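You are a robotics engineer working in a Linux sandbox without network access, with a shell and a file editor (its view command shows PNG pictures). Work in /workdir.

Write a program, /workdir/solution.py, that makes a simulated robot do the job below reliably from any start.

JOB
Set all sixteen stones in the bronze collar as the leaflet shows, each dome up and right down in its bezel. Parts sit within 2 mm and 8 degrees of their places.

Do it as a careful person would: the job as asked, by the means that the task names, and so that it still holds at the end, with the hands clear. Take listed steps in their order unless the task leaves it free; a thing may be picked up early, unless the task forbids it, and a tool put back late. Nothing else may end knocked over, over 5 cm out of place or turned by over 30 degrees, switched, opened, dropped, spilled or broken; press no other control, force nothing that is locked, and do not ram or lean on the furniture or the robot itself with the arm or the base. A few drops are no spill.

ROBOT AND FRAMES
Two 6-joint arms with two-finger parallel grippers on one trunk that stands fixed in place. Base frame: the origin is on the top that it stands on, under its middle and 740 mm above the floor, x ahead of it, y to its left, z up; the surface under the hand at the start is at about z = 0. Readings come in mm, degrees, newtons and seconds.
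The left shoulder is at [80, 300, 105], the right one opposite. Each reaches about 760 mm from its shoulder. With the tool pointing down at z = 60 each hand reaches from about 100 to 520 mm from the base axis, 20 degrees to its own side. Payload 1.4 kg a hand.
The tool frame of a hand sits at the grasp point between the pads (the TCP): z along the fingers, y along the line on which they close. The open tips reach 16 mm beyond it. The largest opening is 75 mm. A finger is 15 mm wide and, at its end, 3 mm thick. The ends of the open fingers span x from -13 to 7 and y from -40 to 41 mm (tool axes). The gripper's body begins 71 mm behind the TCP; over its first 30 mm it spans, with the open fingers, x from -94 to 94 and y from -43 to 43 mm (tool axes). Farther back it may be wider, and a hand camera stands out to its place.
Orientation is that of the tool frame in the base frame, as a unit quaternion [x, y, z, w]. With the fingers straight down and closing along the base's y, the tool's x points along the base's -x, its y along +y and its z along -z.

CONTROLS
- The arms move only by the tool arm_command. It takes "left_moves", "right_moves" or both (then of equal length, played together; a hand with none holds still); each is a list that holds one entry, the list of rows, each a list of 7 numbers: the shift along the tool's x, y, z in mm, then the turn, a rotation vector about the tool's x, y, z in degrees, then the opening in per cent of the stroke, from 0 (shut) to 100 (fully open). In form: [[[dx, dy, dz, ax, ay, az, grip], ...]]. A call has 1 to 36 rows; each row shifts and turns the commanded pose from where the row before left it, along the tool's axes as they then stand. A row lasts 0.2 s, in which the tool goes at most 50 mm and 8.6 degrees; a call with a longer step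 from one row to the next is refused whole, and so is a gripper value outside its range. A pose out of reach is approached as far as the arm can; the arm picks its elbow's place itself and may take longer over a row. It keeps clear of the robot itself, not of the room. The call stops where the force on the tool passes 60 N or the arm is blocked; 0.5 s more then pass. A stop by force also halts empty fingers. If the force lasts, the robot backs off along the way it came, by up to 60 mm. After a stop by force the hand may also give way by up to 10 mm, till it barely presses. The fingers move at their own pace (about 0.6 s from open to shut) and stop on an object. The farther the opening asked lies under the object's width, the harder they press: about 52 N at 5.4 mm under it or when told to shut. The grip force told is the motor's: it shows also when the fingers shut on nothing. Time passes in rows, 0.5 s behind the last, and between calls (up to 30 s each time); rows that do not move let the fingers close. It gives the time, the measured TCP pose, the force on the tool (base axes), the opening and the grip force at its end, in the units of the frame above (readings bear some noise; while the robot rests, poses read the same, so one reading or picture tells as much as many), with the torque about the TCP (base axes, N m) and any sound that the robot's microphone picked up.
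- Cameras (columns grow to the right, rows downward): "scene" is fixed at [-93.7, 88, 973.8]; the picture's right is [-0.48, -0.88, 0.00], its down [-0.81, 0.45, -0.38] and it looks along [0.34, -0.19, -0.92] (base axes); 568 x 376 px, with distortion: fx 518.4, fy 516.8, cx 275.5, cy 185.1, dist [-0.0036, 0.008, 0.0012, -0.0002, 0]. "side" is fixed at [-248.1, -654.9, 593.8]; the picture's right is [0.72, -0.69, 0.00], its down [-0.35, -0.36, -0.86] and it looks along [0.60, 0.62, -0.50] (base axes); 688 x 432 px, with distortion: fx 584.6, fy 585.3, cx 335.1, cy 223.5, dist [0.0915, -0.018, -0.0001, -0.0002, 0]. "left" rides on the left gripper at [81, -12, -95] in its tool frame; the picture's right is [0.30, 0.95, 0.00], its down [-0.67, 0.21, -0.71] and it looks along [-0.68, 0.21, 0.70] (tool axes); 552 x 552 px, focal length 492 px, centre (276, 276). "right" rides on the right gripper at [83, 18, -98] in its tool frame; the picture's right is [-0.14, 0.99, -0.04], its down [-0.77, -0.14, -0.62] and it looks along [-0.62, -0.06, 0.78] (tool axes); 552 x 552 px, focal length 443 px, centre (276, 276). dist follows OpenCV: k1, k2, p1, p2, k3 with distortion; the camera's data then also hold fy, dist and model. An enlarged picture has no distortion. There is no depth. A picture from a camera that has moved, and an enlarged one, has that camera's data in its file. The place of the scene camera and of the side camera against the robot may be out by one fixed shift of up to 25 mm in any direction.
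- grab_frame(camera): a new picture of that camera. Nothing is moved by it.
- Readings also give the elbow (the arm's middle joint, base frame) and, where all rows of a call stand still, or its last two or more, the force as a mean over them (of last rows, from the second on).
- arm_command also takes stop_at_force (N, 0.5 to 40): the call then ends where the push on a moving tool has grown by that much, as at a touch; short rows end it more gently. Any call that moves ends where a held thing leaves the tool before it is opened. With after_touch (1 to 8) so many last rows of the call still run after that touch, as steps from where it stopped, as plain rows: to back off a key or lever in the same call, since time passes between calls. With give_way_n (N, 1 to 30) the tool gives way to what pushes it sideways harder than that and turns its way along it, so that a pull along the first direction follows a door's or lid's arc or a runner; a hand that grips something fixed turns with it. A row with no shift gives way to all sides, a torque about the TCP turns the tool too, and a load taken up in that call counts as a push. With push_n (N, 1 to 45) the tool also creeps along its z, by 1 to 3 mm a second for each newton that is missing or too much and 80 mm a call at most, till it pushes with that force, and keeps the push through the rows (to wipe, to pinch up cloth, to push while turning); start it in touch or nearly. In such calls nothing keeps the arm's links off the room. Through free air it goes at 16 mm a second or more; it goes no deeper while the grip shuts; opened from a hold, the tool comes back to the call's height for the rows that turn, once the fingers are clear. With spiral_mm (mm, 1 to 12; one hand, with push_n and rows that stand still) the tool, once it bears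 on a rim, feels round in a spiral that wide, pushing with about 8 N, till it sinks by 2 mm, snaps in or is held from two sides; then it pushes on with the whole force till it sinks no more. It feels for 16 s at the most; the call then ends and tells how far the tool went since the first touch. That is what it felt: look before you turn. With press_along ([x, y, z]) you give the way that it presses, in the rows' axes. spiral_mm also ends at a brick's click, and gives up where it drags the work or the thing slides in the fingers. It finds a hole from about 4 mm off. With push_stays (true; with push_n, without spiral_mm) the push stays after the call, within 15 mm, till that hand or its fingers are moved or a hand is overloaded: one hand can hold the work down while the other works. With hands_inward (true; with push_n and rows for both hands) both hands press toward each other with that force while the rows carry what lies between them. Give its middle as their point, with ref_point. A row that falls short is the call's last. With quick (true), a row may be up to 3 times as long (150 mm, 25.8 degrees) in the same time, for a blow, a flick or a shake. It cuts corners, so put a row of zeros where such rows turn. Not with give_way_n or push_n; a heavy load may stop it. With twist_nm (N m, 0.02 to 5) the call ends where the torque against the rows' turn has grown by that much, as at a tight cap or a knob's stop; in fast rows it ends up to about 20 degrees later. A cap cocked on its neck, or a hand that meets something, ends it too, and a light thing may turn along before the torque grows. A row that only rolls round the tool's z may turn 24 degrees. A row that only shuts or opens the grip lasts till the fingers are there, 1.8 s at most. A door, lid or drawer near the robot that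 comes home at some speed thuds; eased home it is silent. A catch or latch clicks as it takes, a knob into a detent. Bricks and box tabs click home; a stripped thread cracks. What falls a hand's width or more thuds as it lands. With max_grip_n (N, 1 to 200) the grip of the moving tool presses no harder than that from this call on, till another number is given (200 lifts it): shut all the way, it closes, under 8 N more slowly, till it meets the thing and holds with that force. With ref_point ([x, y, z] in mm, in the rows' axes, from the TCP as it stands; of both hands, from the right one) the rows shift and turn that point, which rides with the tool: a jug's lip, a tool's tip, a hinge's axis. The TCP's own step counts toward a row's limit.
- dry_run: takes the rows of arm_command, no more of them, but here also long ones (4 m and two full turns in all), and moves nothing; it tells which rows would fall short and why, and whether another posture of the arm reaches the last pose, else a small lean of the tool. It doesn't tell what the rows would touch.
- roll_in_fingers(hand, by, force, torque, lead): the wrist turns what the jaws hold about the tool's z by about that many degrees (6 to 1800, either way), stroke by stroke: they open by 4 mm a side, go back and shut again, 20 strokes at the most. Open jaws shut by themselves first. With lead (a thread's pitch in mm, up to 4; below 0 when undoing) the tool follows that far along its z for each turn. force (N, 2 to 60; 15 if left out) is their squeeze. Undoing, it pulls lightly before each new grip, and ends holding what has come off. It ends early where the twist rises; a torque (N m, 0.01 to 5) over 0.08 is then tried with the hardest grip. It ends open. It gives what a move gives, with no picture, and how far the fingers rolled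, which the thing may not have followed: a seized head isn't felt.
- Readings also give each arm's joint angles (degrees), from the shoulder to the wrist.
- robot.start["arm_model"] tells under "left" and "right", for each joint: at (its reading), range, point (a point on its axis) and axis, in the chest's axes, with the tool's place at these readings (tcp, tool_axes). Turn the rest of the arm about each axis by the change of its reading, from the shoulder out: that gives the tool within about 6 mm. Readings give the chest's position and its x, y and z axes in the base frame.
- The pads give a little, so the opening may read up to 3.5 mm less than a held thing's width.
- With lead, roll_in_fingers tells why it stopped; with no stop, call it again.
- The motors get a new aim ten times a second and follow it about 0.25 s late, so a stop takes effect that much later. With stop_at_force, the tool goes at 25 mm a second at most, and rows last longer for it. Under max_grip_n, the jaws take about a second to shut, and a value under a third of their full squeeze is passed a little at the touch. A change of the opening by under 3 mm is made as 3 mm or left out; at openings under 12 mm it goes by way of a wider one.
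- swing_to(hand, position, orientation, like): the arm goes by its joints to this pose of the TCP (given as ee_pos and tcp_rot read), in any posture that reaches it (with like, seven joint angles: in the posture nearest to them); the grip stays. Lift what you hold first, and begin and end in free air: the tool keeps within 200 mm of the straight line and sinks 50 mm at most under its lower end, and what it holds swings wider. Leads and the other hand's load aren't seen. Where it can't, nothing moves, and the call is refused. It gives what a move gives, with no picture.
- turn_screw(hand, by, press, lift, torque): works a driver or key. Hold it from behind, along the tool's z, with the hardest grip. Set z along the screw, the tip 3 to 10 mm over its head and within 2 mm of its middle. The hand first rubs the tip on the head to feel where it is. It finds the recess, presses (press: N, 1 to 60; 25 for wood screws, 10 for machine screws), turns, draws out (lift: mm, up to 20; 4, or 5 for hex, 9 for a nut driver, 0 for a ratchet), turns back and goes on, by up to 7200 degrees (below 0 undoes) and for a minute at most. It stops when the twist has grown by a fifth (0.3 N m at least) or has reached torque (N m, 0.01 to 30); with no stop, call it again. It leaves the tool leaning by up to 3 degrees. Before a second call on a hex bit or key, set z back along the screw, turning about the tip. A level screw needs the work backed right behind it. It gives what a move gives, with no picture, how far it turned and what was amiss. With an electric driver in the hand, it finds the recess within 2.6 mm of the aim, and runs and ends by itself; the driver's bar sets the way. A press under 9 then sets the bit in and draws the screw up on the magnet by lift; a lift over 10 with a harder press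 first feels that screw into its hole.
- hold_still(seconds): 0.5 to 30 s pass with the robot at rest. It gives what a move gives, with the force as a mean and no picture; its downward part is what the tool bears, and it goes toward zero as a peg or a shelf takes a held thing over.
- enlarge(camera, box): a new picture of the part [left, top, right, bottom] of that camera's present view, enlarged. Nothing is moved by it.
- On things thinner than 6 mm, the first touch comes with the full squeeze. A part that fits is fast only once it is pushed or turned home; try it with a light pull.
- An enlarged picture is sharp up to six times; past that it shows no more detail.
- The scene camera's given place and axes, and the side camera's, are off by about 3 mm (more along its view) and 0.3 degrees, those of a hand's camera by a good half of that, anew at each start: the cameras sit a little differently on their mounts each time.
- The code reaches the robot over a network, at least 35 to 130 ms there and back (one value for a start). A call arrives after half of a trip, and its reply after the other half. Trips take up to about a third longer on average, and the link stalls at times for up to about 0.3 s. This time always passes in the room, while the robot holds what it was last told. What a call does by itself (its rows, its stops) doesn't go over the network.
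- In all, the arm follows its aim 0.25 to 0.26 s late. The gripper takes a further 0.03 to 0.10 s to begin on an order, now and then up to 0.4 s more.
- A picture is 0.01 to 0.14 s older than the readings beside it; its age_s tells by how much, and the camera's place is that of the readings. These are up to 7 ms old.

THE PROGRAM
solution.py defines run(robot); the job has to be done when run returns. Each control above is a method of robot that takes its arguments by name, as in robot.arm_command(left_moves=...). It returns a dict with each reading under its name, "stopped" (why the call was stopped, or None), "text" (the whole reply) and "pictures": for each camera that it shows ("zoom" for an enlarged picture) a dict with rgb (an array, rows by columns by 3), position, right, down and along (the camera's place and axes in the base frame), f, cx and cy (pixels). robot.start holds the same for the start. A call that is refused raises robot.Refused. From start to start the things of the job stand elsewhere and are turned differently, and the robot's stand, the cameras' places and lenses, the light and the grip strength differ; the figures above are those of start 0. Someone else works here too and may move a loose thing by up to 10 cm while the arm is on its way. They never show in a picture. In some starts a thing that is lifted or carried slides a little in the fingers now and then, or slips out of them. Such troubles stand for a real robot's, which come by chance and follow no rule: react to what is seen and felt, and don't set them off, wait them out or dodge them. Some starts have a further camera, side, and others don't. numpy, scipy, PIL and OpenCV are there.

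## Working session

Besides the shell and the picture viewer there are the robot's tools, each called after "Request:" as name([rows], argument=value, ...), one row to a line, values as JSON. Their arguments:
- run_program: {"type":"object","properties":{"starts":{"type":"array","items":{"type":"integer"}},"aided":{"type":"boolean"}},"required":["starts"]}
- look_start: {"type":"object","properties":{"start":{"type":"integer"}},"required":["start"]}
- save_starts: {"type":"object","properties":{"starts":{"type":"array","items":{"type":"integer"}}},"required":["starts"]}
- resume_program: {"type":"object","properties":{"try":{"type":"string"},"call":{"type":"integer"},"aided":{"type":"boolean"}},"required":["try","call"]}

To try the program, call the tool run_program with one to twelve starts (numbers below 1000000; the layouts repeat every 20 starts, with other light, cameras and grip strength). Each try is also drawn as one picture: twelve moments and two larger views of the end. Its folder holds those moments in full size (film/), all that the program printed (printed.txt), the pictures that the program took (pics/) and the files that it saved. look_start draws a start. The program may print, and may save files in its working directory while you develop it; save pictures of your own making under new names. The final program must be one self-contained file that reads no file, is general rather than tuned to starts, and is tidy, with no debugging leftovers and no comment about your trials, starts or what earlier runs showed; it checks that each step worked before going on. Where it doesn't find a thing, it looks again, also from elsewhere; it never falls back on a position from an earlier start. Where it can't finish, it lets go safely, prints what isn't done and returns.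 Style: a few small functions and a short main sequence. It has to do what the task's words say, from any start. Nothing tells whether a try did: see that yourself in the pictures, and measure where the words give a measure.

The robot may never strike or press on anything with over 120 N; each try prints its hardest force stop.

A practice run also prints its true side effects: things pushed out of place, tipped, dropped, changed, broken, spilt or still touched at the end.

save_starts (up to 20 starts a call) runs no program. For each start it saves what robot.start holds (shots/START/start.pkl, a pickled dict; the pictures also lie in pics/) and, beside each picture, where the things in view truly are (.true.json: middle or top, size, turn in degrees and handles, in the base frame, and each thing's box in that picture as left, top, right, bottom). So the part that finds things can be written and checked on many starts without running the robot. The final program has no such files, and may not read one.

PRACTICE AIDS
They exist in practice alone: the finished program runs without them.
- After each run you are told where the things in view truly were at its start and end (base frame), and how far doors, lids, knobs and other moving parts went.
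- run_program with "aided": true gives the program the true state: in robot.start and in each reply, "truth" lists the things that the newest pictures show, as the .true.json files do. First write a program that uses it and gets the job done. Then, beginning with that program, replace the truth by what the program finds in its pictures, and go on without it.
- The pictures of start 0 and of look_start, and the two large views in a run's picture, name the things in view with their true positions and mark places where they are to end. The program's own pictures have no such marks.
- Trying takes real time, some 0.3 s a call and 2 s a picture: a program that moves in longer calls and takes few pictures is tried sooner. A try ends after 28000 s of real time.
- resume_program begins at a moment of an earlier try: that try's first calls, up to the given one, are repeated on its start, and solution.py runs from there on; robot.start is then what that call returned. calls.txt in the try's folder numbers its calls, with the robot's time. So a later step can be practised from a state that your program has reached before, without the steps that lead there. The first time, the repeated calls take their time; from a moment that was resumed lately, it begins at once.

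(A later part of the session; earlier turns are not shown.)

Request:
run_program(starts=[0], aided=true)

```text
start 0: the program ran to its end; ended at 1 s after 13 calls; force stops 0; side effects: none; picture: runs/002_start0/film.png
truly, at the start (base frame, mm): collar setting block middle [294.0, -38.0, 19.0], turned -84.0 degrees; carnelian oval middle [148.0, 177.0, 17.0], turned -125.0 degrees; amethyst oval middle [219.0, -274.0, 17.0], turned -155.0 degrees; malachite drop middle [404.0, -381.0, 8.0], turned -120.0 degrees; turquoise drop middle [258.0, -247.0, 17.0], turned -69.0 degrees; large lapis drop middle [308.0, 192.0, 17.0], turned 122.0 degrees; turquoise drop middle [325.0, -328.0, 17.0], turned -104.0 degrees; malachite drop middle [320.0, -273.0, 17.0], turned -162.0 degrees; amethyst oval middle [156.0, 278.0, 8.0], turned -154.0 degrees; carnelian oval middle [358.0, 209.0, 17.0], turned 5.0 degrees; malachite cabochon middle [397.0, -203.0, 8.0], turned 86.0 degrees; lapis square middle [149.0, 236.0, 17.0], turned 130.0 degrees; amber square middle [241.0, -310.0, 17.0], turned 94.0 degrees; howlite hexagon middle [391.0, -263.0, 17.0], turned 80.0 degrees; amber square middle [346.0, 249.0, 17.0], turned -178.0 degrees; lapis square middle [337.0, 274.0, 17.0], turned -46.0 degrees
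truly, at the end (base frame, mm): collar setting block middle [294.0, -38.0, 19.0], turned -84.0 degrees; carnelian oval middle [148.0, 177.0, 17.0], turned -125.0 degrees; amethyst oval middle [219.0, -274.0, 17.0], turned -155.0 degrees; malachite drop middle [404.0, -381.0, 8.0], turned -120.0 degrees; turquoise drop middle [258.0, -247.0, 17.0], turned -69.0 degrees; large lapis drop middle [308.0, 192.0, 17.0], turned 122.0 degrees; turquoise drop middle [325.0, -328.0, 17.0], turned -104.0 degrees; malachite drop middle [320.0, -273.0, 17.0], turned -162.0 degrees; amethyst oval middle [156.0, 278.0, 8.0], turned -154.0 degrees; carnelian oval middle [358.0, 209.0, 17.0], turned 5.0 degrees; malachite cabochon middle [397.0, -203.0, 8.0], turned 86.0 degrees; lapis square middle [149.0, 236.0, 17.0], turned 130.0 degrees; amber square middle [241.0, -310.0, 17.0], turned 94.0 degrees; howlite hexagon middle [391.0, -263.0, 17.0], turned 80.0 degrees; amber square middle [346.0, 249.0, 17.0], turned -178.0 degrees; lapis square middle [337.0, 274.0, 17.0], turned -46.0 degrees
7,  88. , 973.8]), 'right': array([-0.4832, -0.8755,  0.    ]), 'down': array([-0.8084,  0.4462, -0.3839]), 'along': array([ 0.3361, -0.1855, -0.9234]), 'f': 1943.4, 'cx': 923.4, 'cy': 320.7, 'age_s': 0.075, 'rgb': (377, 568, 3)}}
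3.74 times; it has an f, cx and cy of its own {'zoom': {'position': array([-93.7,  88. , 973.8]), 'right': array([-0.4832, -0.8755,  0.    ]), 'down': array([-0.8084,  0.4462, -0.3839]), 'along': array([ 0.3361, -0.1855, -0.9234]), 'f': 1940.1, 'cx': 1072.2, 'cy': 508.4, 'age_s': 0.079, 'rgb': (377, 568, 3)}}
3.74 times; it has an f, cx and cy of its own {'zoom': {'position': array([-93.7,  88. , 973.8]), 'right': array([-0.4832, -0.8755,  0.    ]), 'down': array([-0.8084,  0.4462, -0.3839]), 'along': array([ 0.3361, -0.1855, -0.9234]), 'f': 1940.1, 'cx': 847.6, 'cy': 658.7, 'age_s': 0.092, 'rgb': (377, 568, 3)}}
4.16 times; it has an f, cx and cy of its own {'zoom': {'position': array([-93.7,  88. , 973.8]), 'right': array([-0.4832, -0.8755,  0.    ]), 'down': array([-0.8084,  0.4462, -0.3839]), 'along': array([ 0.3361, -0.1855, -0.9234]), 'f': 2155.8, 'cx': 660.6, 'cy': 773.4, 'age_s': 0.086, 'rgb': (377, 568, 3)}}
2.32 times; it has an f, cx and cy of its own {'zoom': {'position': array([-93.7,  88. , 973.8]), 'right': array([-0.4832, -0.8755,  0.    ]), 'down': array([-0.8084,  0.4462, -0.3839]), 'along': array([ 0.3361, -0.1855, -0.9234]), 'f': 1200.8, 'cx': 366.1, 'cy': 176.9, 'age_s': 0.099, 'rgb': (377, 568, 3)}}
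3.12 times; it has an f, cx and cy of its own {'zoom': {'position': array([-93.7,  88. , 973.8]), 'right': array([-0.4832, -0.8755,  0.    ]), 'down': array([-0.8084,  0.4462, -0.3839]), 'along': array([ 0.3361, -0.1855, -0.9234]), 'f': 1619.0, 'cx': 82.2, 'cy': 392.6, 'age_s': 0.112, 'rgb': (377, 568, 3)}}
2.35 times; it has an f, cx and cy of its own {'zoom': {'position': array([-93.7,  88. , 973.8]), 'right': array([-0.4832, -0.8755,  0.    ]), 'down': array([-0.8084,  0.4462, -0.3839]), 'along': array([ 0.3361, -0.1855, -0.9234]), 'f': 1216.3, 'cx': 613.5, 'cy': 12.2, 'age_s': 0.106, 'rgb': (377, 568, 3)}}
dict_keys(['stopped', 'text', '1.00 times; it has an f, cx and cy of its own', 'truth', 'pictures']) 1.00 times; it has an f, cx and cy of its own {'zoom': {'position': array([ 316.6, -277.9,  221.5]), 'right': array([0.1481, 0.9881, 0.0414]), 'down': array([ 0.7833, -0.1428,  0.6051]), 'along': array([ 0.6038, -0.0572, -0.7951]), 'f': 443.0, 'cx': 276.0, 'cy': 276.0, 'age_s': 0.014, 'rgb': (552, 552, 3)}}
```

```bash
cd /workdir && ls runs/ runs/002_start0 runs/002_start0/*/; head -c 1500 runs/002_start0/printed.txt; cat runs/002_start0/calls.txt; cat > dev/mont.py <<'EOF'
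import sys,cv2,numpy as np
def mont(ims,cols,out=None,size=None):
    if size: ims=[cv2.resize(i,(size,int(i.shape[0]*size/i.shape[1])),interpolation=cv2.INTER_AREA if size<i.shape[1] else cv2.INTER_CUBIC) for i in ims]
    h=max(i.shape[0] for i in ims);w=max(i.shape[1] for i in ims)
    rows=(len(ims)+cols-1)//cols
    M=np.zeros((rows*h,cols*w,3),np.uint8)
    for k,i in enumerate(ims): M[k//cols*h:k//cols*h+i.shape[0],k%cols*w:k%cols*w+i.shape[1]]=i
    if out: cv2.imwrite(out,M)
    return M
if __name__=='__main__':
    out,cols,size=sys.argv[1],int(sys.argv[2]),int(sys.argv[3])
    ims=[]
    for f in sys.argv[4:]:
        i=cv2.imread(f); cv2.putText(i,f.split('/')[-1][:-4],(3,18),0,0.6,(0,255,255),1); ims.append(i)
    mont(ims,cols,out,size or None)
EOF
python3 dev/mont.py out/m.png 2 0 $(ls runs/002_start0/pics/*zoom*.png | head -6); python3 dev/mont.py out/m2.png 2 0 $(ls runs/002_start0/pics/*zoom*.png | tail -7| head -6)
```

```text
runs/:
002_start0

runs/002_start0:
calls.txt
film
film.png
pics
printed.txt
solution.py

runs/002_start0/film/:
00_0s.png
01_0s.png
02_0s.png
03_0s.png
04_0s.png
05_0s.png
06_1s.png
07_1s.png
08_1s.png
09_1s.png
10_1s.png
11_1s.png

runs/002_start0/pics/:
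000_left.json
000_left.png
000_right.json
000_right.png
000_scene.json
000_scene.png
000_side.json
000_side.png
001_zoom.json
001_zoom.png
002_zoom.json
002_zoom.png
003_zoom.json
003_zoom.png
004_zoom.json
004_zoom.png
005_zoom.json
005_zoom.png
006_zoom.json
006_zoom.png
007_zoom.json
007_zoom.png
008_zoom.json
008_zoom.png
009_zoom.json
009_zoom.png
010_zoom.json
010_zoom.png
011_zoom.json
011_zoom.png
012_zoom.json
012_zoom.png
013_zoom.json
013_zoom.png
/workdir/runs/002_start0 ['Refused', 'start']
{'name': 'collar setting block', 'centre': [294.0, -38.0, 19.0], 'size': [310.0, 203.0, 38.0], 'yaw': -84.0, 'tilt': 0, 'foot_top_z': [0.0, 38.0]}
{'name': 'carnelian oval', 'centre': [148.0, 177.0, 17.0], 'size': [17.0, 25.0, 16.0], 'yaw': -125.0, 'tilt': 0, 'foot_top_z': [9.0, 25.0]}
{'name': 'amethyst oval', 'centre': [219.0, -274.0, 17.0], 'size': [17.0, 25.0, 16.0], 'yaw': -155.0, 'tilt': 0, 'foot_top_z': [9.0, 25.0]}
{'name': 'malachite drop', 'centre': [404.0, -381.0, 8.0], 'size': [19.0, 28.0, 16.0], 'yaw': -120.0, 'tilt': 180, 'foot_top_z': [0.0, 16.0]}
{'name': 'turquoise drop', 'centre': [258.0, -247.0, 17.0], 'size': [19.0, 28.0, 16.0], 'yaw': -69.0, 'tilt': 0, 'foot_top_z': [9.0, 25.0]}
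{'name': 'large lapis drop', 'centre': [308.0, 192.0, 17.0], 'size': [24.0, 34.0, 16.0], 'yaw': 122.0, 'tilt': 0, 'foot_top_z': [9.0, 25.0]}
{'name': 'turquoise drop', 'centre': [325.0, -328.0, 17.0], 'size': [19.0, 28.0, 16.0], 'yaw': -104.0, 'tilt': 0, 'foot_top_z': [9.0, 25.0]}
{'name': 'malachite drop', 'centre': [320.0, -273.0, 17.0], 'size': [19.0, 28.0, 16.0], 'yaw': -162.0, 'tilt': 0, 'foot_top_z': [9.0, 25.0]}
{'name': 'amethyst oval', 'centre': [156.0, 278.0, 8.0], 'size': [17.0, 25.0, 16.0], 'yaw': -154.0, 'tilt': 0, 'foot_top_z': [0.0, 16.0]}
{'name': 'carnelian oval', 'centre': [358.0, 209.0, 17.0], 'size': [17.0, 25.0, 16.0], 'yaw': 5.0, 'tilt': 0, 'foot_top_z': [9.0, 25.0]}
{'name': 'malachite cabochon', 'centre': [397.01 0.1 s enlarge
2 0.1 s enlarge
3 0.2 s enlarge
4 0.3 s enlarge
5 0.4 s enlarge
6 0.4 s enlarge
7 0.5 s enlarge
8 0.6 s enlarge
9 0.6 s enlarge
10 0.7 s enlarge
11 0.8 s enlarge
12 0.9 s enlarge
13 0.9 s enlarge
```

View /workdir/out/m.png

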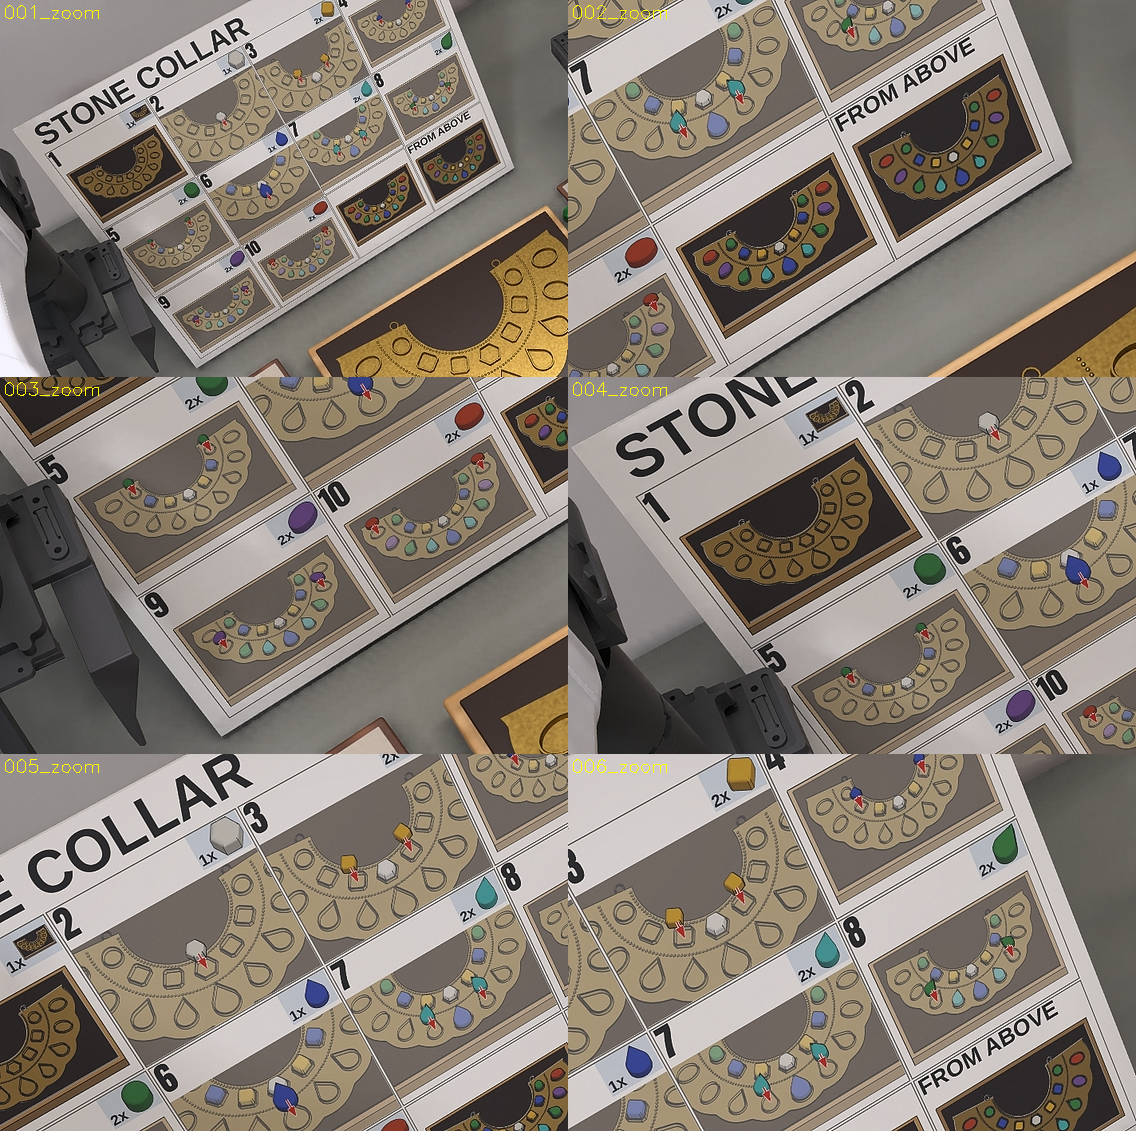

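View /workdir/out/m2.png

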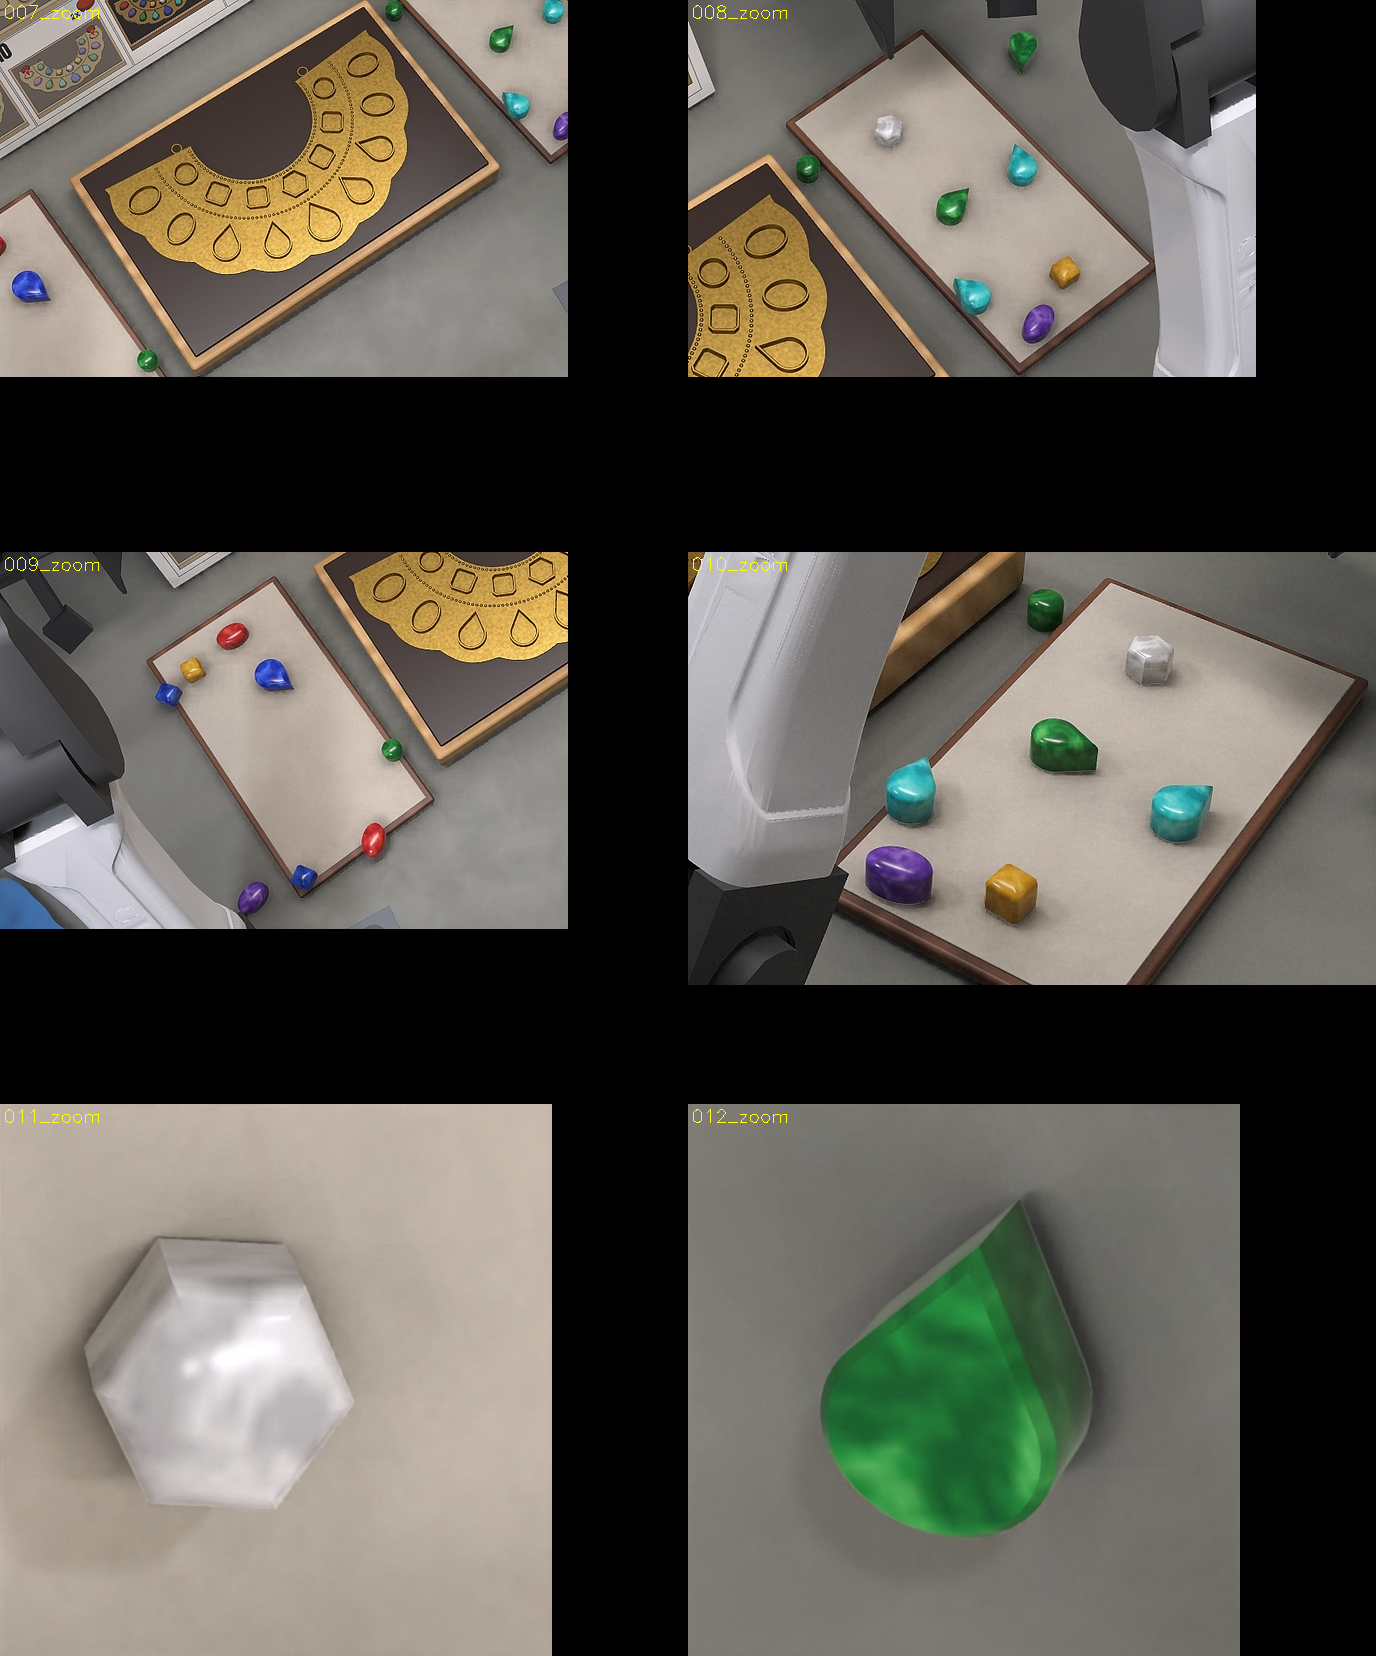

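```bash
cd /workdir && cat > solution.py <<'EOF'
import numpy as np, pickle, os, time
from scipy.spatial.transform import Rotation as Rot
np.set_printoptions(precision=2, suppress=True, linewidth=200)
def run(robot):
    log=[]
    def cmd(rows, **k):
        t=time.time()
        r=robot.arm_command(right_moves=[rows], **k)
        print(len(rows), rows[0], '->', r['clock'], r['right_ee_pos'], r['right_tcp_rot'], r['right_contact_force'], r['right_joint angles'], r['right_width'], r['stopped'], list(r['pictures']), round(time.time()-t,2))
        return r
    r=cmd([[0,0,0,0,0,0,100]])
    print(r['text'])
    cmd([[0,0,0,0,0,0,100]])
    cmd([[0,0,-20,0,0,0,100]]*3)
    cmd([[0,0,0,0,0,0,100]])
    cmd([[0,0,0,0,0,0,100]]*10)
    cmd([[30,0,0,0,0,0,100]]*4)
    cmd([[0,30,0,0,0,0,100]]*7)
    cmd([[0,0,20,0,0,0,100]]*4)
    cmd([[0,0,0,0,0,0,100]]*10)
    for ax in range(3):
        for sgn in (1,-1):
            for i in range(8):
                row=[0]*6+[100]; row[ax]=sgn*1
                cmd([row])
    t=time.time(); r=robot.grab_frame(camera='right'); print(r['text'], r.keys(), time.time()-t)
    t=time.time(); r=robot.enlarge(camera='right',box=[100,100,300,300]); print(r['text'], time.time()-t)
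    t=time.time(); r=robot.dry_run(right_moves=[[[0,300,0,0,0,0,100]]]); print(r['text'], time.time()-t)
    t=time.time(); r=robot.swing_to(hand='right',position=[300,-100,150],orientation=[0,1,0,0]); print(r['text'], time.time()-t)
    t=time.time(); r=robot.hold_still(seconds=1); print(r['text'], time.time()-t)
    for g in (50,25,0):
        cmd([[0,0,0,0,0,0,g]])
        robot.grab_frame(camera='right')
EOF
```

```text
(no output)
```

Request:
run_program(starts=[0])

```text
start 0: the program ran to its end; ended at 57 s after 68 calls; force stops 0; side effects: none; picture: runs/003_start0/film.png
truly, at the start (base frame, mm): collar setting block middle [294.0, -38.0, 19.0], turned -84.0 degrees; carnelian oval middle [148.0, 177.0, 17.0], turned -125.0 degrees; amethyst oval middle [219.0, -274.0, 17.0], turned -155.0 degrees; malachite drop middle [404.0, -381.0, 8.0], turned -120.0 degrees; turquoise drop middle [258.0, -247.0, 17.0], turned -69.0 degrees; large lapis drop middle [308.0, 192.0, 17.0], turned 122.0 degrees; turquoise drop middle [325.0, -328.0, 17.0], turned -104.0 degrees; malachite drop middle [320.0, -273.0, 17.0], turned -162.0 degrees; amethyst oval middle [156.0, 278.0, 8.0], turned -154.0 degrees; carnelian oval middle [358.0, 209.0, 17.0], turned 5.0 degrees; malachite cabochon middle [397.0, -203.0, 8.0], turned 86.0 degrees; lapis square middle [149.0, 236.0, 17.0], turned 130.0 degrees; amber square middle [241.0, -310.0, 17.0], turned 94.0 degrees; howlite hexagon middle [391.0, -263.0, 17.0], turned 80.0 degrees; amber square middle [346.0, 249.0, 17.0], turned -178.0 degrees; lapis square middle [337.0, 274.0, 17.0], turned -46.0 degrees
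truly, at the end (base frame, mm): collar setting block middle [294.0, -38.0, 19.0], turned -84.0 degrees; carnelian oval middle [148.0, 177.0, 17.0], turned -125.0 degrees; amethyst oval middle [219.0, -274.0, 17.0], turned -155.0 degrees; malachite drop middle [404.0, -381.0, 8.0], turned -120.0 degrees; turquoise drop middle [258.0, -247.0, 17.0], turned -69.0 degrees; large lapis drop middle [308.0, 192.0, 17.0], turned 122.0 degrees; turquoise drop middle [325.0, -328.0, 17.0], turned -104.0 degrees; malachite drop middle [320.0, -273.0, 17.0], turned -162.0 degrees; amethyst oval middle [156.0, 278.0, 8.0], turned -154.0 degrees; carnelian oval middle [358.0, 209.0, 17.0], turned 5.0 degrees; malachite cabochon middle [397.0, -203.0, 8.0], turned 86.0 degrees; lapis square middle [149.0, 236.0, 17.0], turned 130.0 degrees; amber square middle [241.0, -310.0, 17.0], turned 94.0 degrees; howlite hexagon middle [391.0, -263.0, 17.0], turned 80.0 degrees; amber square middle [346.0, 249.0, 17.0], turned -178.0 degrees; lapis square middle [337.0, 274.0, 17.0], turned -46.0 degrees
 [0.0, 1.0, 0.002, -0.011] [-0.5, 0.7, -0.9] [39.2, 16.1, 0.0, 99.3, 65.4, 89.1, 39.2] 75.2 None [] 0.4
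taken dict_keys(['stopped', 'text', 'taken', 'pictures']) 0.4186093807220459
2.76 times; it has an f, cx and cy of its own 0.3143596649169922
right hand would fall short: row 1 (row 1: joint 4 at its end (1 is at the shoulder); short by 111.0 mm and 0.0 degrees; no clear posture reaches the last pose from here; it does with the tool turned by [30.0, 0.0, 0.0] degrees about the base axes) 0.10171008110046387
clock: 52.4
left_ee_pos: [396.7, 296.2, 116.6]
left_tcp_rot: [0.0, 1.0, -0.003, -0.007]
left_contact_force: [0.6, 0.4, -1.0]
left_wrist_torque: [0.04, 0.02, -0.01]
left_width: 75.2
left_finger_force: 0.1
left_joint angles: [0.5, 25.1, 0.0, 75.8, 79.8, 89.7, 0.4]
left_elbow: [191.9, 299.0, 344.0]
right_ee_pos: [298.3, -99.0, 149.3]
right_tcp_rot: [0.001, 1.0, 0.003, -0.002]
right_contact_force: [-5.3, -2.0, -2.9]
right_wrist_torque: [0.06, -0.03, -0.06]
right_width: 75.2
right_finger_force: 0.1
right_joint angles: [35.3, 16.8, 0.0, 79.7, 83.5, 89.6, 35.3]
right_elbow: [139.0, -244.0, 357.9]
chest position: [0.0, 0.1, 105.0]
chest axes: [[1.0, 0.0, 0.0], [0.0, 1.0, 0.0], [0.0, 0.0, 1.0]] 0.5740442276000977
clock: 54.0
left_ee_pos: [396.7, 296.2, 116.6]
left_tcp_rot: [0.0, 1.0, -0.003, -0.007]
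left_contact_force: [0.3, -0.8, -0.1]
left_mean force: [0.11, -0.09, -0.01]
left_wrist_torque: [0.02, 0.02, 0.02]
left_width: 75.2
left_finger_force: 0.0
left_joint angles: [0.5, 25.1, 0.0, 75.8, 79.8, 89.7, 0.4]
left_elbow: [191.9, 299.0, 344.0]
right_ee_pos: [298.4, -99.0, 149.4]
right_tcp_rot: [0.001, 1.0, 0.004, -0.002]
right_contact_force: [-4.2, -2.7, -2.8]
right_mean force: [-3.42, -1.98, -2.2]
right_wrist_torque: [0.06, -0.01, -0.03]
right_width: 75.2
right_finger_force: 0.0
right_joint angles: [35.3, 16.8, 0.0, 79.7, 83.5, 89.6, 35.3]
right_elbow: [139.0, -244.0, 357.9]
chest position: [0.0, 0.1, 105.0]
chest axes: [[1.0, 0.0, 0.0], [0.0, 1.0, 0.0], [0.0, 0.0, 1.0]] 0.8868076801300049
1 [0, 0, 0, 0, 0, 0, 50] -> 54.9 [298.8, -99.2, 149.7] [0.0, 1.0, 0.001, -0.001] [-2.0, -0.9, -1.8] [35.3, 16.9, 0.0, 79.5, 83.7, 89.8, 35.3] 38.0 None [] 0.52
1 [0, 0, 0, 0, 0, 0, 25] -> 56.0 [299.2, -99.4, 149.9] [0.001, 1.0, 0.002, -0.001] [-1.6, -1.3, -0.1] [35.2, 16.9, 0.0, 79.5, 83.6, 89.8, 35.2] 19.2 None [] 0.52
1 [0, 0, 0, 0, 0, 0, 0] -> 57.0 [299.3, -99.4, 149.9] [0.001, 1.0, 0.002, -0.001] [-1.3, -1.0, 0.3] [35.2, 16.9, 0.0, 79.5, 83.6, 89.7, 35.2] 0.0 None [] 0.5
```

```bash
cd /workdir && cat runs/*3_start0/printed.txt; ls runs/*3_start0/pics
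```

```text
1 [0, 0, 0, 0, 0, 0, 100] -> 1.3 [398.4, -296.2, 121.2] [0.001, 1.0, 0.003, -0.01] [1.2, 0.0, -0.3] [0.4, 25.9, 0.0, 73.7, 81.4, 89.6, 0.5] 75.2 None [] 0.69
clock: 1.3
left_ee_pos: [396.7, 296.3, 116.6]
left_tcp_rot: [0.0, 1.0, -0.003, -0.007]
left_contact_force: [-0.6, -0.4, -0.5]
left_mean force: [-0.09, -0.34, -0.05]
left_wrist_torque: [0.02, 0.02, -0.01]
left_width: 75.2
left_finger_force: 0.0
left_joint angles: [0.4, 25.1, 0.0, 75.8, 79.8, 89.7, 0.4]
left_elbow: [191.9, 299.0, 344.0]
right_ee_pos: [398.4, -296.2, 121.2]
right_tcp_rot: [0.001, 1.0, 0.003, -0.01]
right_contact_force: [1.2, 0.0, -0.3]
right_mean force: [-0.14, 0.26, -0.11]
right_wrist_torque: [0.0, 0.0, -0.02]
right_width: 75.2
right_finger_force: 0.0
right_joint angles: [0.4, 25.9, 0.0, 73.7, 81.4, 89.6, 0.5]
right_elbow: [195.0, -299.1, 343.1]
right joints allow a turn about the tool's z of: [120.0, -120.0]
chest position: [0.0, 0.1, 105.0]
chest axes: [[1.0, 0.0, 0.0], [0.0, 1.0, 0.0], [0.0, 0.0, 1.0]]
1 [0, 0, 0, 0, 0, 0, 100] -> 2.1 [398.4, -296.2, 121.2] [0.001, 1.0, 0.003, -0.01] [0.1, 0.6, -0.1] [0.4, 25.9, 0.0, 73.7, 81.4, 89.6, 0.5] 75.2 None [] 0.4
3 [0, 0, -20, 0, 0, 0, 100] -> 3.0 [404.8, -296.0, 148.0] [0.001, 1.0, 0.004, 0.011] [-3.0, 0.7, -2.2] [0.4, 26.1, 0.0, 66.9, 85.8, 89.6, 0.5] 75.2 None [] 0.51
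1 [0, 0, 0, 0, 0, 0, 100] -> 3.8 [404.8, -296.0, 148.0] [0.001, 1.0, 0.004, 0.011] [-3.2, -0.5, -1.4] [0.4, 26.1, 0.0, 66.9, 85.8, 89.6, 0.5] 75.2 None [] 0.4
10 [0, 0, 0, 0, 0, 0, 100] -> 6.4 [404.8, -296.0, 148.0] [0.001, 1.0, 0.004, 0.011] [-3.0, 0.4, -2.9] [0.4, 26.1, 0.0, 66.9, 85.8, 89.6, 0.5] 75.2 None [] 1.21
4 [30, 0, 0, 0, 0, 0, 100] -> 7.8 [277.3, -297.5, 152.2] [0.001, 1.0, 0.002, -0.013] [4.4, 0.8, 3.6] [0.3, -0.8, 0.0, 99.5, 82.8, 89.6, 0.4] 75.2 None [] 0.93
7 [0, 30, 0, 0, 0, 0, 100] -> 9.8 [280.3, -88.4, 151.3] [0.0, 1.0, 0.005, -0.006] [-4.8, -3.7, -4.1] [38.2, 15.2, 0.0, 81.5, 83.5, 89.1, 38.3] 75.2 None [] 1.06
4 [0, 0, 20, 0, 0, 0, 100] -> 11.1 [278.2, -84.3, 75.1] [0.0, 1.0, 0.006, -0.005] [0.1, -1.6, 1.9] [39.0, 15.7, 0.0, 98.2, 66.2, 89.1, 39.0] 75.2 None [] 0.77
10 [0, 0, 0, 0, 0, 0, 100] -> 13.7 [278.0, -84.3, 75.3] [0.0, 1.0, 0.005, -0.005] [0.1, -0.7, 0.9] [39.0, 15.7, 0.0, 98.2, 66.3, 89.1, 39.0] 75.2 None [] 1.24
1 [1, 0, 0, 0, 0, 0, 100] -> 14.5 [276.6, -85.4, 74.3] [0.0, 1.0, 0.004, -0.008] [4.0, 3.0, 0.8] [39.0, 15.6, 0.0, 98.5, 66.3, 89.1, 39.0] 75.2 None [] 0.59
1 [1, 0, 0, 0, 0, 0, 100] -> 15.3 [275.0, -85.7, 72.6] [0.0, 1.0, 0.003, -0.01] [0.5, -0.2, 0.5] [39.1, 15.6, 0.0, 99.0, 66.1, 89.1, 39.1] 75.2 None [] 0.41
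1 [1, 0, 0, 0, 0, 0, 100] -> 16.0 [274.0, -85.6, 72.3] [0.0, 1.0, 0.002, -0.011] [2.0, 0.1, 1.3] [39.3, 15.6, 0.0, 99.0, 66.1, 89.1, 39.3] 75.2 None [] 0.41
1 [1, 0, 0, 0, 0, 0, 100] -> 16.8 [272.9, -85.2, 71.4] [0.0, 1.0, 0.002, -0.011] [2.1, 1.7, 0.2] [39.4, 15.6, 0.0, 99.3, 66.0, 89.1, 39.4] 75.2 None [] 0.45
1 [1, 0, 0, 0, 0, 0, 100] -> 17.6 [271.9, -86.2, 70.8] [0.0, 1.0, 0.001, -0.011] [2.2, 0.4, 1.3] [39.4, 15.4, 0.0, 99.7, 65.8, 89.1, 39.4] 75.2 None [] 0.42
1 [1, 0, 0, 0, 0, 0, 100] -> 18.4 [271.4, -86.4, 71.3] [0.0, 1.0, 0.002, -0.01] [1.9, 0.9, 1.0] [39.5, 15.2, 0.0, 99.9, 65.8, 89.1, 39.4] 75.2 None [] 0.42
1 [1, 0, 0, 0, 0, 0, 100] -> 19.1 [270.5, -86.2, 71.6] [0.0, 1.0, 0.002, -0.01] [1.9, 0.8, -0.4] [39.6, 15.0, 0.0, 100.0, 65.8, 89.1, 39.6] 75.2 None [] 0.42
1 [1, 0, 0, 0, 0, 0, 100] -> 20.0 [269.5, -85.6, 71.9] [0.0, 1.0, 0.002, -0.01] [2.3, 1.0, 0.7] [39.8, 14.9, 0.0, 100.1, 65.8, 89.1, 39.7] 75.2 None [] 0.67
1 [-1, 0, 0, 0, 0, 0, 100] -> 20.8 [269.5, -85.6, 71.9] [0.0, 1.0, 0.002, -0.01] [1.6, 1.0, 0.8] [39.8, 14.9, 0.0, 100.1, 65.8, 89.1, 39.7] 75.2 None [] 0.39
1 [-1, 0, 0, 0, 0, 0, 100] -> 21.6 [269.6, -85.8, 71.8] [0.0, 1.0, 0.002, -0.01] [0.8, -0.2, -0.4] [39.7, 14.9, 0.0, 100.1, 65.9, 89.1, 39.7] 75.2 None [] 0.42
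1 [-1, 0, 0, 0, 0, 0, 100] -> 22.3 [270.5, -85.8, 72.1] [0.001, 1.0, 0.002, -0.01] [-1.3, -1.8, -0.2] [39.6, 14.9, 0.0, 99.9, 65.9, 89.1, 39.7] 75.2 None [] 0.42
1 [-1, 0, 0, 0, 0, 0, 100] -> 23.1 [272.4, -85.1, 72.9] [0.001, 1.0, 0.003, -0.008] [-4.6, -3.9, -0.8] [39.5, 15.1, 0.0, 99.6, 65.8, 89.1, 39.6] 75.2 None [] 0.43
1 [-1, 0, 0, 0, 0, 0, 100] -> 23.9 [273.7, -85.2, 73.4] [0.001, 1.0, 0.004, -0.008] [-1.7, -0.8, 0.5] [39.4, 15.2, 0.0, 99.3, 65.9, 89.1, 39.5] 75.2 None [] 0.44
1 [-1, 0, 0, 0, 0, 0, 100] -> 24.7 [273.7, -85.2, 73.4] [0.001, 1.0, 0.004, -0.008] [-1.9, -2.0, -0.8] [39.4, 15.2, 0.0, 99.3, 65.9, 89.1, 39.5] 75.2 None [] 0.41
1 [-1, 0, 0, 0, 0, 0, 100] -> 25.4 [274.9, -85.0, 72.5] [0.001, 1.0, 0.003, -0.008] [-1.3, -0.9, -0.6] [39.3, 15.5, 0.0, 99.1, 65.8, 89.1, 39.4] 75.2 None [] 0.57
1 [-1, 0, 0, 0, 0, 0, 100] -> 26.2 [275.9, -85.3, 72.8] [0.001, 1.0, 0.004, -0.007] [-1.8, -0.7, -0.8] [39.1, 15.5, 0.0, 99.0, 65.9, 89.1, 39.2] 75.2 None [] 0.4
1 [0, 1, 0, 0, 0, 0, 100] -> 27.0 [276.2, -84.5, 72.7] [0.001, 1.0, 0.004, -0.008] [-5.3, -3.9, -3.2] [39.2, 15.7, 0.0, 98.7, 65.9, 89.1, 39.3] 75.2 None [] 0.42
1 [0, 1, 0, 0, 0, 0, 100] -> 27.8 [276.3, -84.3, 72.7] [0.001, 1.0, 0.004, -0.007] [-1.7, -0.7, -0.6] [39.2, 15.7, 0.0, 98.7, 65.9, 89.1, 39.3] 75.2 None [] 0.41
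1 [0, 1, 0, 0, 0, 0, 100] -> 28.5 [276.4, -82.9, 73.2] [0.0, 1.0, 0.004, -0.007] [-1.0, -1.4, 0.1] [39.3, 15.9, 0.0, 98.4, 66.0, 89.1, 39.3] 75.2 None [] 0.4
1 [0, 1, 0, 0, 0, 0, 100] -> 29.3 [277.4, -81.9, 72.2] [0.0, 1.0, 0.004, -0.007] [-1.6, -2.8, -0.5] [39.4, 16.2, 0.0, 98.2, 65.9, 89.1, 39.4] 75.2 None [] 0.43
1 [0, 1, 0, 0, 0, 0, 100] -> 30.1 [277.8, -80.8, 72.7] [0.0, 1.0, 0.004, -0.007] [-1.8, -2.4, -1.0] [39.5, 16.4, 0.0, 97.8, 66.1, 89.1, 39.5] 75.2 None [] 0.42
1 [0, 1, 0, 0, 0, 0, 100] -> 30.9 [277.7, -80.5, 72.1] [0.0, 1.0, 0.004, -0.007] [-2.8, -1.2, -0.5] [39.6, 16.5, 0.0, 97.8, 66.0, 89.1, 39.6] 75.2 None [] 0.64
1 [0, 1, 0, 0, 0, 0, 100] -> 31.7 [277.0, -79.5, 72.2] [0.0, 1.0, 0.004, -0.007] [-0.9, -1.2, 0.2] [39.8, 16.5, 0.0, 97.8, 66.0, 89.1, 39.7] 75.2 None [] 0.45
1 [0, 1, 0, 0, 0, 0, 100] -> 32.4 [276.9, -79.4, 71.9] [0.0, 1.0, 0.004, -0.008] [-0.9, -1.7, -1.6] [39.8, 16.6, 0.0, 97.8, 66.0, 89.1, 39.8] 75.2 None [] 0.46
1 [0, -1, 0, 0, 0, 0, 100] -> 33.3 [277.6, -78.7, 72.9] [0.0, 1.0, 0.005, -0.006] [2.9, 1.8, 0.0] [39.8, 16.6, 0.0, 97.6, 66.0, 89.1, 39.8] 75.2 None [] 0.51
1 [0, -1, 0, 0, 0, 0, 100] -> 34.1 [277.6, -78.8, 73.0] [0.0, 1.0, 0.005, -0.006] [4.4, 2.8, 1.5] [39.8, 16.5, 0.0, 97.6, 66.0, 89.1, 39.8] 75.2 None [] 0.45
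1 [0, -1, 0, 0, 0, 0, 100] -> 34.9 [277.8, -79.8, 72.5] [0.001, 1.0, 0.004, -0.007] [1.3, 1.1, 0.8] [39.6, 16.6, 0.0, 97.7, 66.0, 89.1, 39.7] 75.2 None [] 0.43
1 [0, -1, 0, 0, 0, 0, 100] -> 35.6 [277.8, -79.8, 72.5] [0.001, 1.0, 0.004, -0.007] [0.6, 0.8, 1.1] [39.6, 16.6, 0.0, 97.7, 66.0, 89.1, 39.7] 75.2 None [] 0.44
1 [0, -1, 0, 0, 0, 0, 100] -> 36.4 [277.7, -81.3, 72.1] [0.001, 1.0, 0.004, -0.008] [3.7, 3.8, 0.8] [39.4, 16.5, 0.0, 97.9, 66.0, 89.1, 39.6] 75.2 None [] 0.61
1 [0, -1, 0, 0, 0, 0, 100] -> 37.2 [277.7, -82.3, 71.3] [0.001, 1.0, 0.002, -0.01] [0.9, 1.8, 0.3] [39.3, 16.5, 0.0, 98.0, 66.1, 89.1, 39.5] 75.2 None [] 0.42
1 [0, -1, 0, 0, 0, 0, 100] -> 38.0 [277.6, -83.1, 71.4] [0.001, 1.0, 0.002, -0.01] [2.3, 1.4, 0.9] [39.2, 16.4, 0.0, 98.1, 66.1, 89.1, 39.3] 75.2 None [] 0.45
1 [0, -1, 0, 0, 0, 0, 100] -> 38.8 [277.6, -83.1, 71.3] [0.001, 1.0, 0.002, -0.01] [0.9, 1.6, 0.3] [39.2, 16.4, 0.0, 98.1, 66.1, 89.1, 39.3] 75.2 None [] 0.44
1 [0, 0, 1, 0, 0, 0, 100] -> 39.5 [277.6, -83.4, 70.9] [0.001, 1.0, 0.003, -0.009] [5.3, 5.1, 1.8] [39.2, 16.4, 0.0, 98.3, 65.9, 89.1, 39.3] 75.2 None [] 0.46
1 [0, 0, 1, 0, 0, 0, 100] -> 40.3 [277.3, -83.6, 70.5] [0.001, 1.0, 0.003, -0.01] [4.0, 4.7, 1.0] [39.2, 16.4, 0.0, 98.4, 65.9, 89.1, 39.3] 75.2 None [] 0.44
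1 [0, 0, 1, 0, 0, 0, 100] -> 41.1 [276.8, -83.5, 70.4] [0.001, 1.0, 0.002, -0.01] [1.8, 1.2, -0.5] [39.2, 16.4, 0.0, 98.5, 65.9, 89.1, 39.3] 75.2 None [] 0.41
1 [0, 0, 1, 0, 0, 0, 100] -> 41.9 [276.6, -84.5, 68.2] [0.001, 1.0, 0.002, -0.01] [0.5, 1.0, 0.3] [39.1, 16.4, 0.0, 99.0, 65.4, 89.1, 39.2] 75.2 None [] 0.58
1 [0, 0, 1, 0, 0, 0, 100] -> 42.6 [276.8, -84.2, 67.5] [0.001, 1.0, 0.003, -0.01] [0.4, 2.1, 0.1] [39.1, 16.4, 0.0, 99.1, 65.2, 89.1, 39.2] 75.2 None [] 0.42
1 [0, 0, 1, 0, 0, 0, 100] -> 43.4 [276.6, -83.8, 66.8] [0.001, 1.0, 0.003, -0.01] [0.8, 1.3, 0.5] [39.2, 16.4, 0.0, 99.3, 65.0, 89.1, 39.3] 75.2 None [] 0.44
1 [0, 0, 1, 0, 0, 0, 100] -> 44.2 [275.9, -84.5, 65.0] [0.001, 1.0, 0.002, -0.01] [1.0, 2.0, 0.6] [39.2, 16.4, 0.0, 99.8, 64.6, 89.1, 39.3] 75.2 None [] 0.47
1 [0, 0, 1, 0, 0, 0, 100] -> 45.0 [276.0, -84.1, 64.0] [0.001, 1.0, 0.003, -0.01] [1.5, 0.2, 0.4] [39.2, 16.4, 0.0, 99.9, 64.4, 89.1, 39.3] 75.2 None [] 0.44
1 [0, 0, -1, 0, 0, 0, 100] -> 45.8 [275.0, -83.9, 64.1] [-0.001, 1.0, 0.002, -0.011] [-4.0, -3.8, -1.2] [39.4, 16.4, 0.0, 99.9, 64.5, 89.1, 39.3] 75.2 None [] 0.44
1 [0, 0, -1, 0, 0, 0, 100] -> 46.5 [275.4, -84.2, 64.5] [0.0, 1.0, 0.002, -0.011] [1.6, 1.8, 0.3] [39.3, 16.3, 0.0, 99.9, 64.5, 89.1, 39.3] 75.2 None [] 0.45
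1 [0, 0, -1, 0, 0, 0, 100] -> 47.3 [275.8, -84.6, 64.8] [0.001, 1.0, 0.002, -0.011] [-0.2, 0.1, -0.7] [39.2, 16.4, 0.0, 99.8, 64.7, 89.1, 39.2] 75.2 None [] 0.6
1 [0, 0, -1, 0, 0, 0, 100] -> 48.1 [276.2, -84.8, 66.0] [0.001, 1.0, 0.002, -0.011] [-0.7, 1.0, -1.6] [39.2, 16.4, 0.0, 99.5, 64.9, 89.1, 39.2] 75.2 None [] 0.42
1 [0, 0, -1, 0, 0, 0, 100] -> 48.9 [276.3, -84.6, 67.0] [0.001, 1.0, 0.002, -0.011] [-1.5, -0.1, -1.1] [39.1, 16.4, 0.0, 99.3, 65.2, 89.1, 39.2] 75.2 None [] 0.4
1 [0, 0, -1, 0, 0, 0, 100] -> 49.6 [276.2, -84.3, 67.0] [0.001, 1.0, 0.002, -0.011] [0.2, 0.1, -0.8] [39.2, 16.4, 0.0, 99.3, 65.2, 89.1, 39.3] 75.2 None [] 0.41
1 [0, 0, -1, 0, 0, 0, 100] -> 50.4 [275.7, -85.3, 68.3] [0.001, 1.0, 0.002, -0.011] [-0.4, 1.2, -1.5] [39.1, 16.1, 0.0, 99.3, 65.4, 89.1, 39.2] 75.2 None [] 0.41
1 [0, 0, -1, 0, 0, 0, 100] -> 51.2 [275.4, -85.1, 68.3] [0.0, 1.0, 0.002, -0.011] [-0.5, 0.7, -0.9] [39.2, 16.1, 0.0, 99.3, 65.4, 89.1, 39.2] 75.2 None [] 0.4
taken dict_keys(['stopped', 'text', 'taken', 'pictures']) 0.4186093807220459
2.76 times; it has an f, cx and cy of its own 0.3143596649169922
right hand would fall short: row 1 (row 1: joint 4 at its end (1 is at the shoulder); short by 111.0 mm and 0.0 degrees; no clear posture reaches the last pose from here; it does with the tool turned by [30.0, 0.0, 0.0] degrees about the base axes) 0.10171008110046387
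clock: 52.4
left_ee_pos: [396.7, 296.2, 116.6]
left_tcp_rot: [0.0, 1.0, -0.003, -0.007]
left_contact_force: [0.6, 0.4, -1.0]
left_wrist_torque: [0.04, 0.02, -0.01]
left_width: 75.2
left_finger_force: 0.1
left_joint angles: [0.5, 25.1, 0.0, 75.8, 79.8, 89.7, 0.4]
left_elbow: [191.9, 299.0, 344.0]
right_ee_pos: [298.3, -99.0, 149.3]
right_tcp_rot: [0.001, 1.0, 0.003, -0.002]
right_contact_force: [-5.3, -2.0, -2.9]
right_wrist_torque: [0.06, -0.03, -0.06]
right_width: 75.2
right_finger_force: 0.1
right_joint angles: [35.3, 16.8, 0.0, 79.7, 83.5, 89.6, 35.3]
right_elbow: [139.0, -244.0, 357.9]
chest position: [0.0, 0.1, 105.0]
chest axes: [[1.0, 0.0, 0.0], [0.0, 1.0, 0.0], [0.0, 0.0, 1.0]] 0.5740442276000977
clock: 54.0
left_ee_pos: [396.7, 296.2, 116.6]
left_tcp_rot: [0.0, 1.0, -0.003, -0.007]
left_contact_force: [0.3, -0.8, -0.1]
left_mean force: [0.11, -0.09, -0.01]
left_wrist_torque: [0.02, 0.02, 0.02]
left_width: 75.2
left_finger_force: 0.0
left_joint angles: [0.5, 25.1, 0.0, 75.8, 79.8, 89.7, 0.4]
left_elbow: [191.9, 299.0, 344.0]
right_ee_pos: [298.4, -99.0, 149.4]
right_tcp_rot: [0.001, 1.0, 0.004, -0.002]
right_contact_force: [-4.2, -2.7, -2.8]
right_mean force: [-3.42, -1.98, -2.2]
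right_wrist_torque: [0.06, -0.01, -0.03]
right_width: 75.2
right_finger_force: 0.0
right_joint angles: [35.3, 16.8, 0.0, 79.7, 83.5, 89.6, 35.3]
right_elbow: [139.0, -244.0, 357.9]
chest position: [0.0, 0.1, 105.0]
chest axes: [[1.0, 0.0, 0.0], [0.0, 1.0, 0.0], [0.0, 0.0, 1.0]] 0.8868076801300049
1 [0, 0, 0, 0, 0, 0, 50] -> 54.9 [298.8, -99.2, 149.7] [0.0, 1.0, 0.001, -0.001] [-2.0, -0.9, -1.8] [35.3, 16.9, 0.0, 79.5, 83.7, 89.8, 35.3] 38.0 None [] 0.52
1 [0, 0, 0, 0, 0, 0, 25] -> 56.0 [299.2, -99.4, 149.9] [0.001, 1.0, 0.002, -0.001] [-1.6, -1.3, -0.1] [35.2, 16.9, 0.0, 79.5, 83.6, 89.8, 35.2] 19.2 None [] 0.52
1 [0, 0, 0, 0, 0, 0, 0] -> 57.0 [299.3, -99.4, 149.9] [0.001, 1.0, 0.002, -0.001] [-1.3, -1.0, 0.3] [35.2, 16.9, 0.0, 79.5, 83.6, 89.7, 35.2] 0.0 None [] 0.5
000_left.json
000_left.png
000_right.json
000_right.png
000_scene.json
000_scene.png
000_side.json
000_side.png
066_right.json
066_right.png
067_zoom.json
067_zoom.png
073_right.json
073_right.png
075_right.json
075_right.png
077_right.json
077_right.png
```

```bash
cd /workdir && python3 dev/mont.py out/m.png 2 0 runs/003_start0/pics/0{66,73,75,77}_right.png
```

```text
(no output)
```

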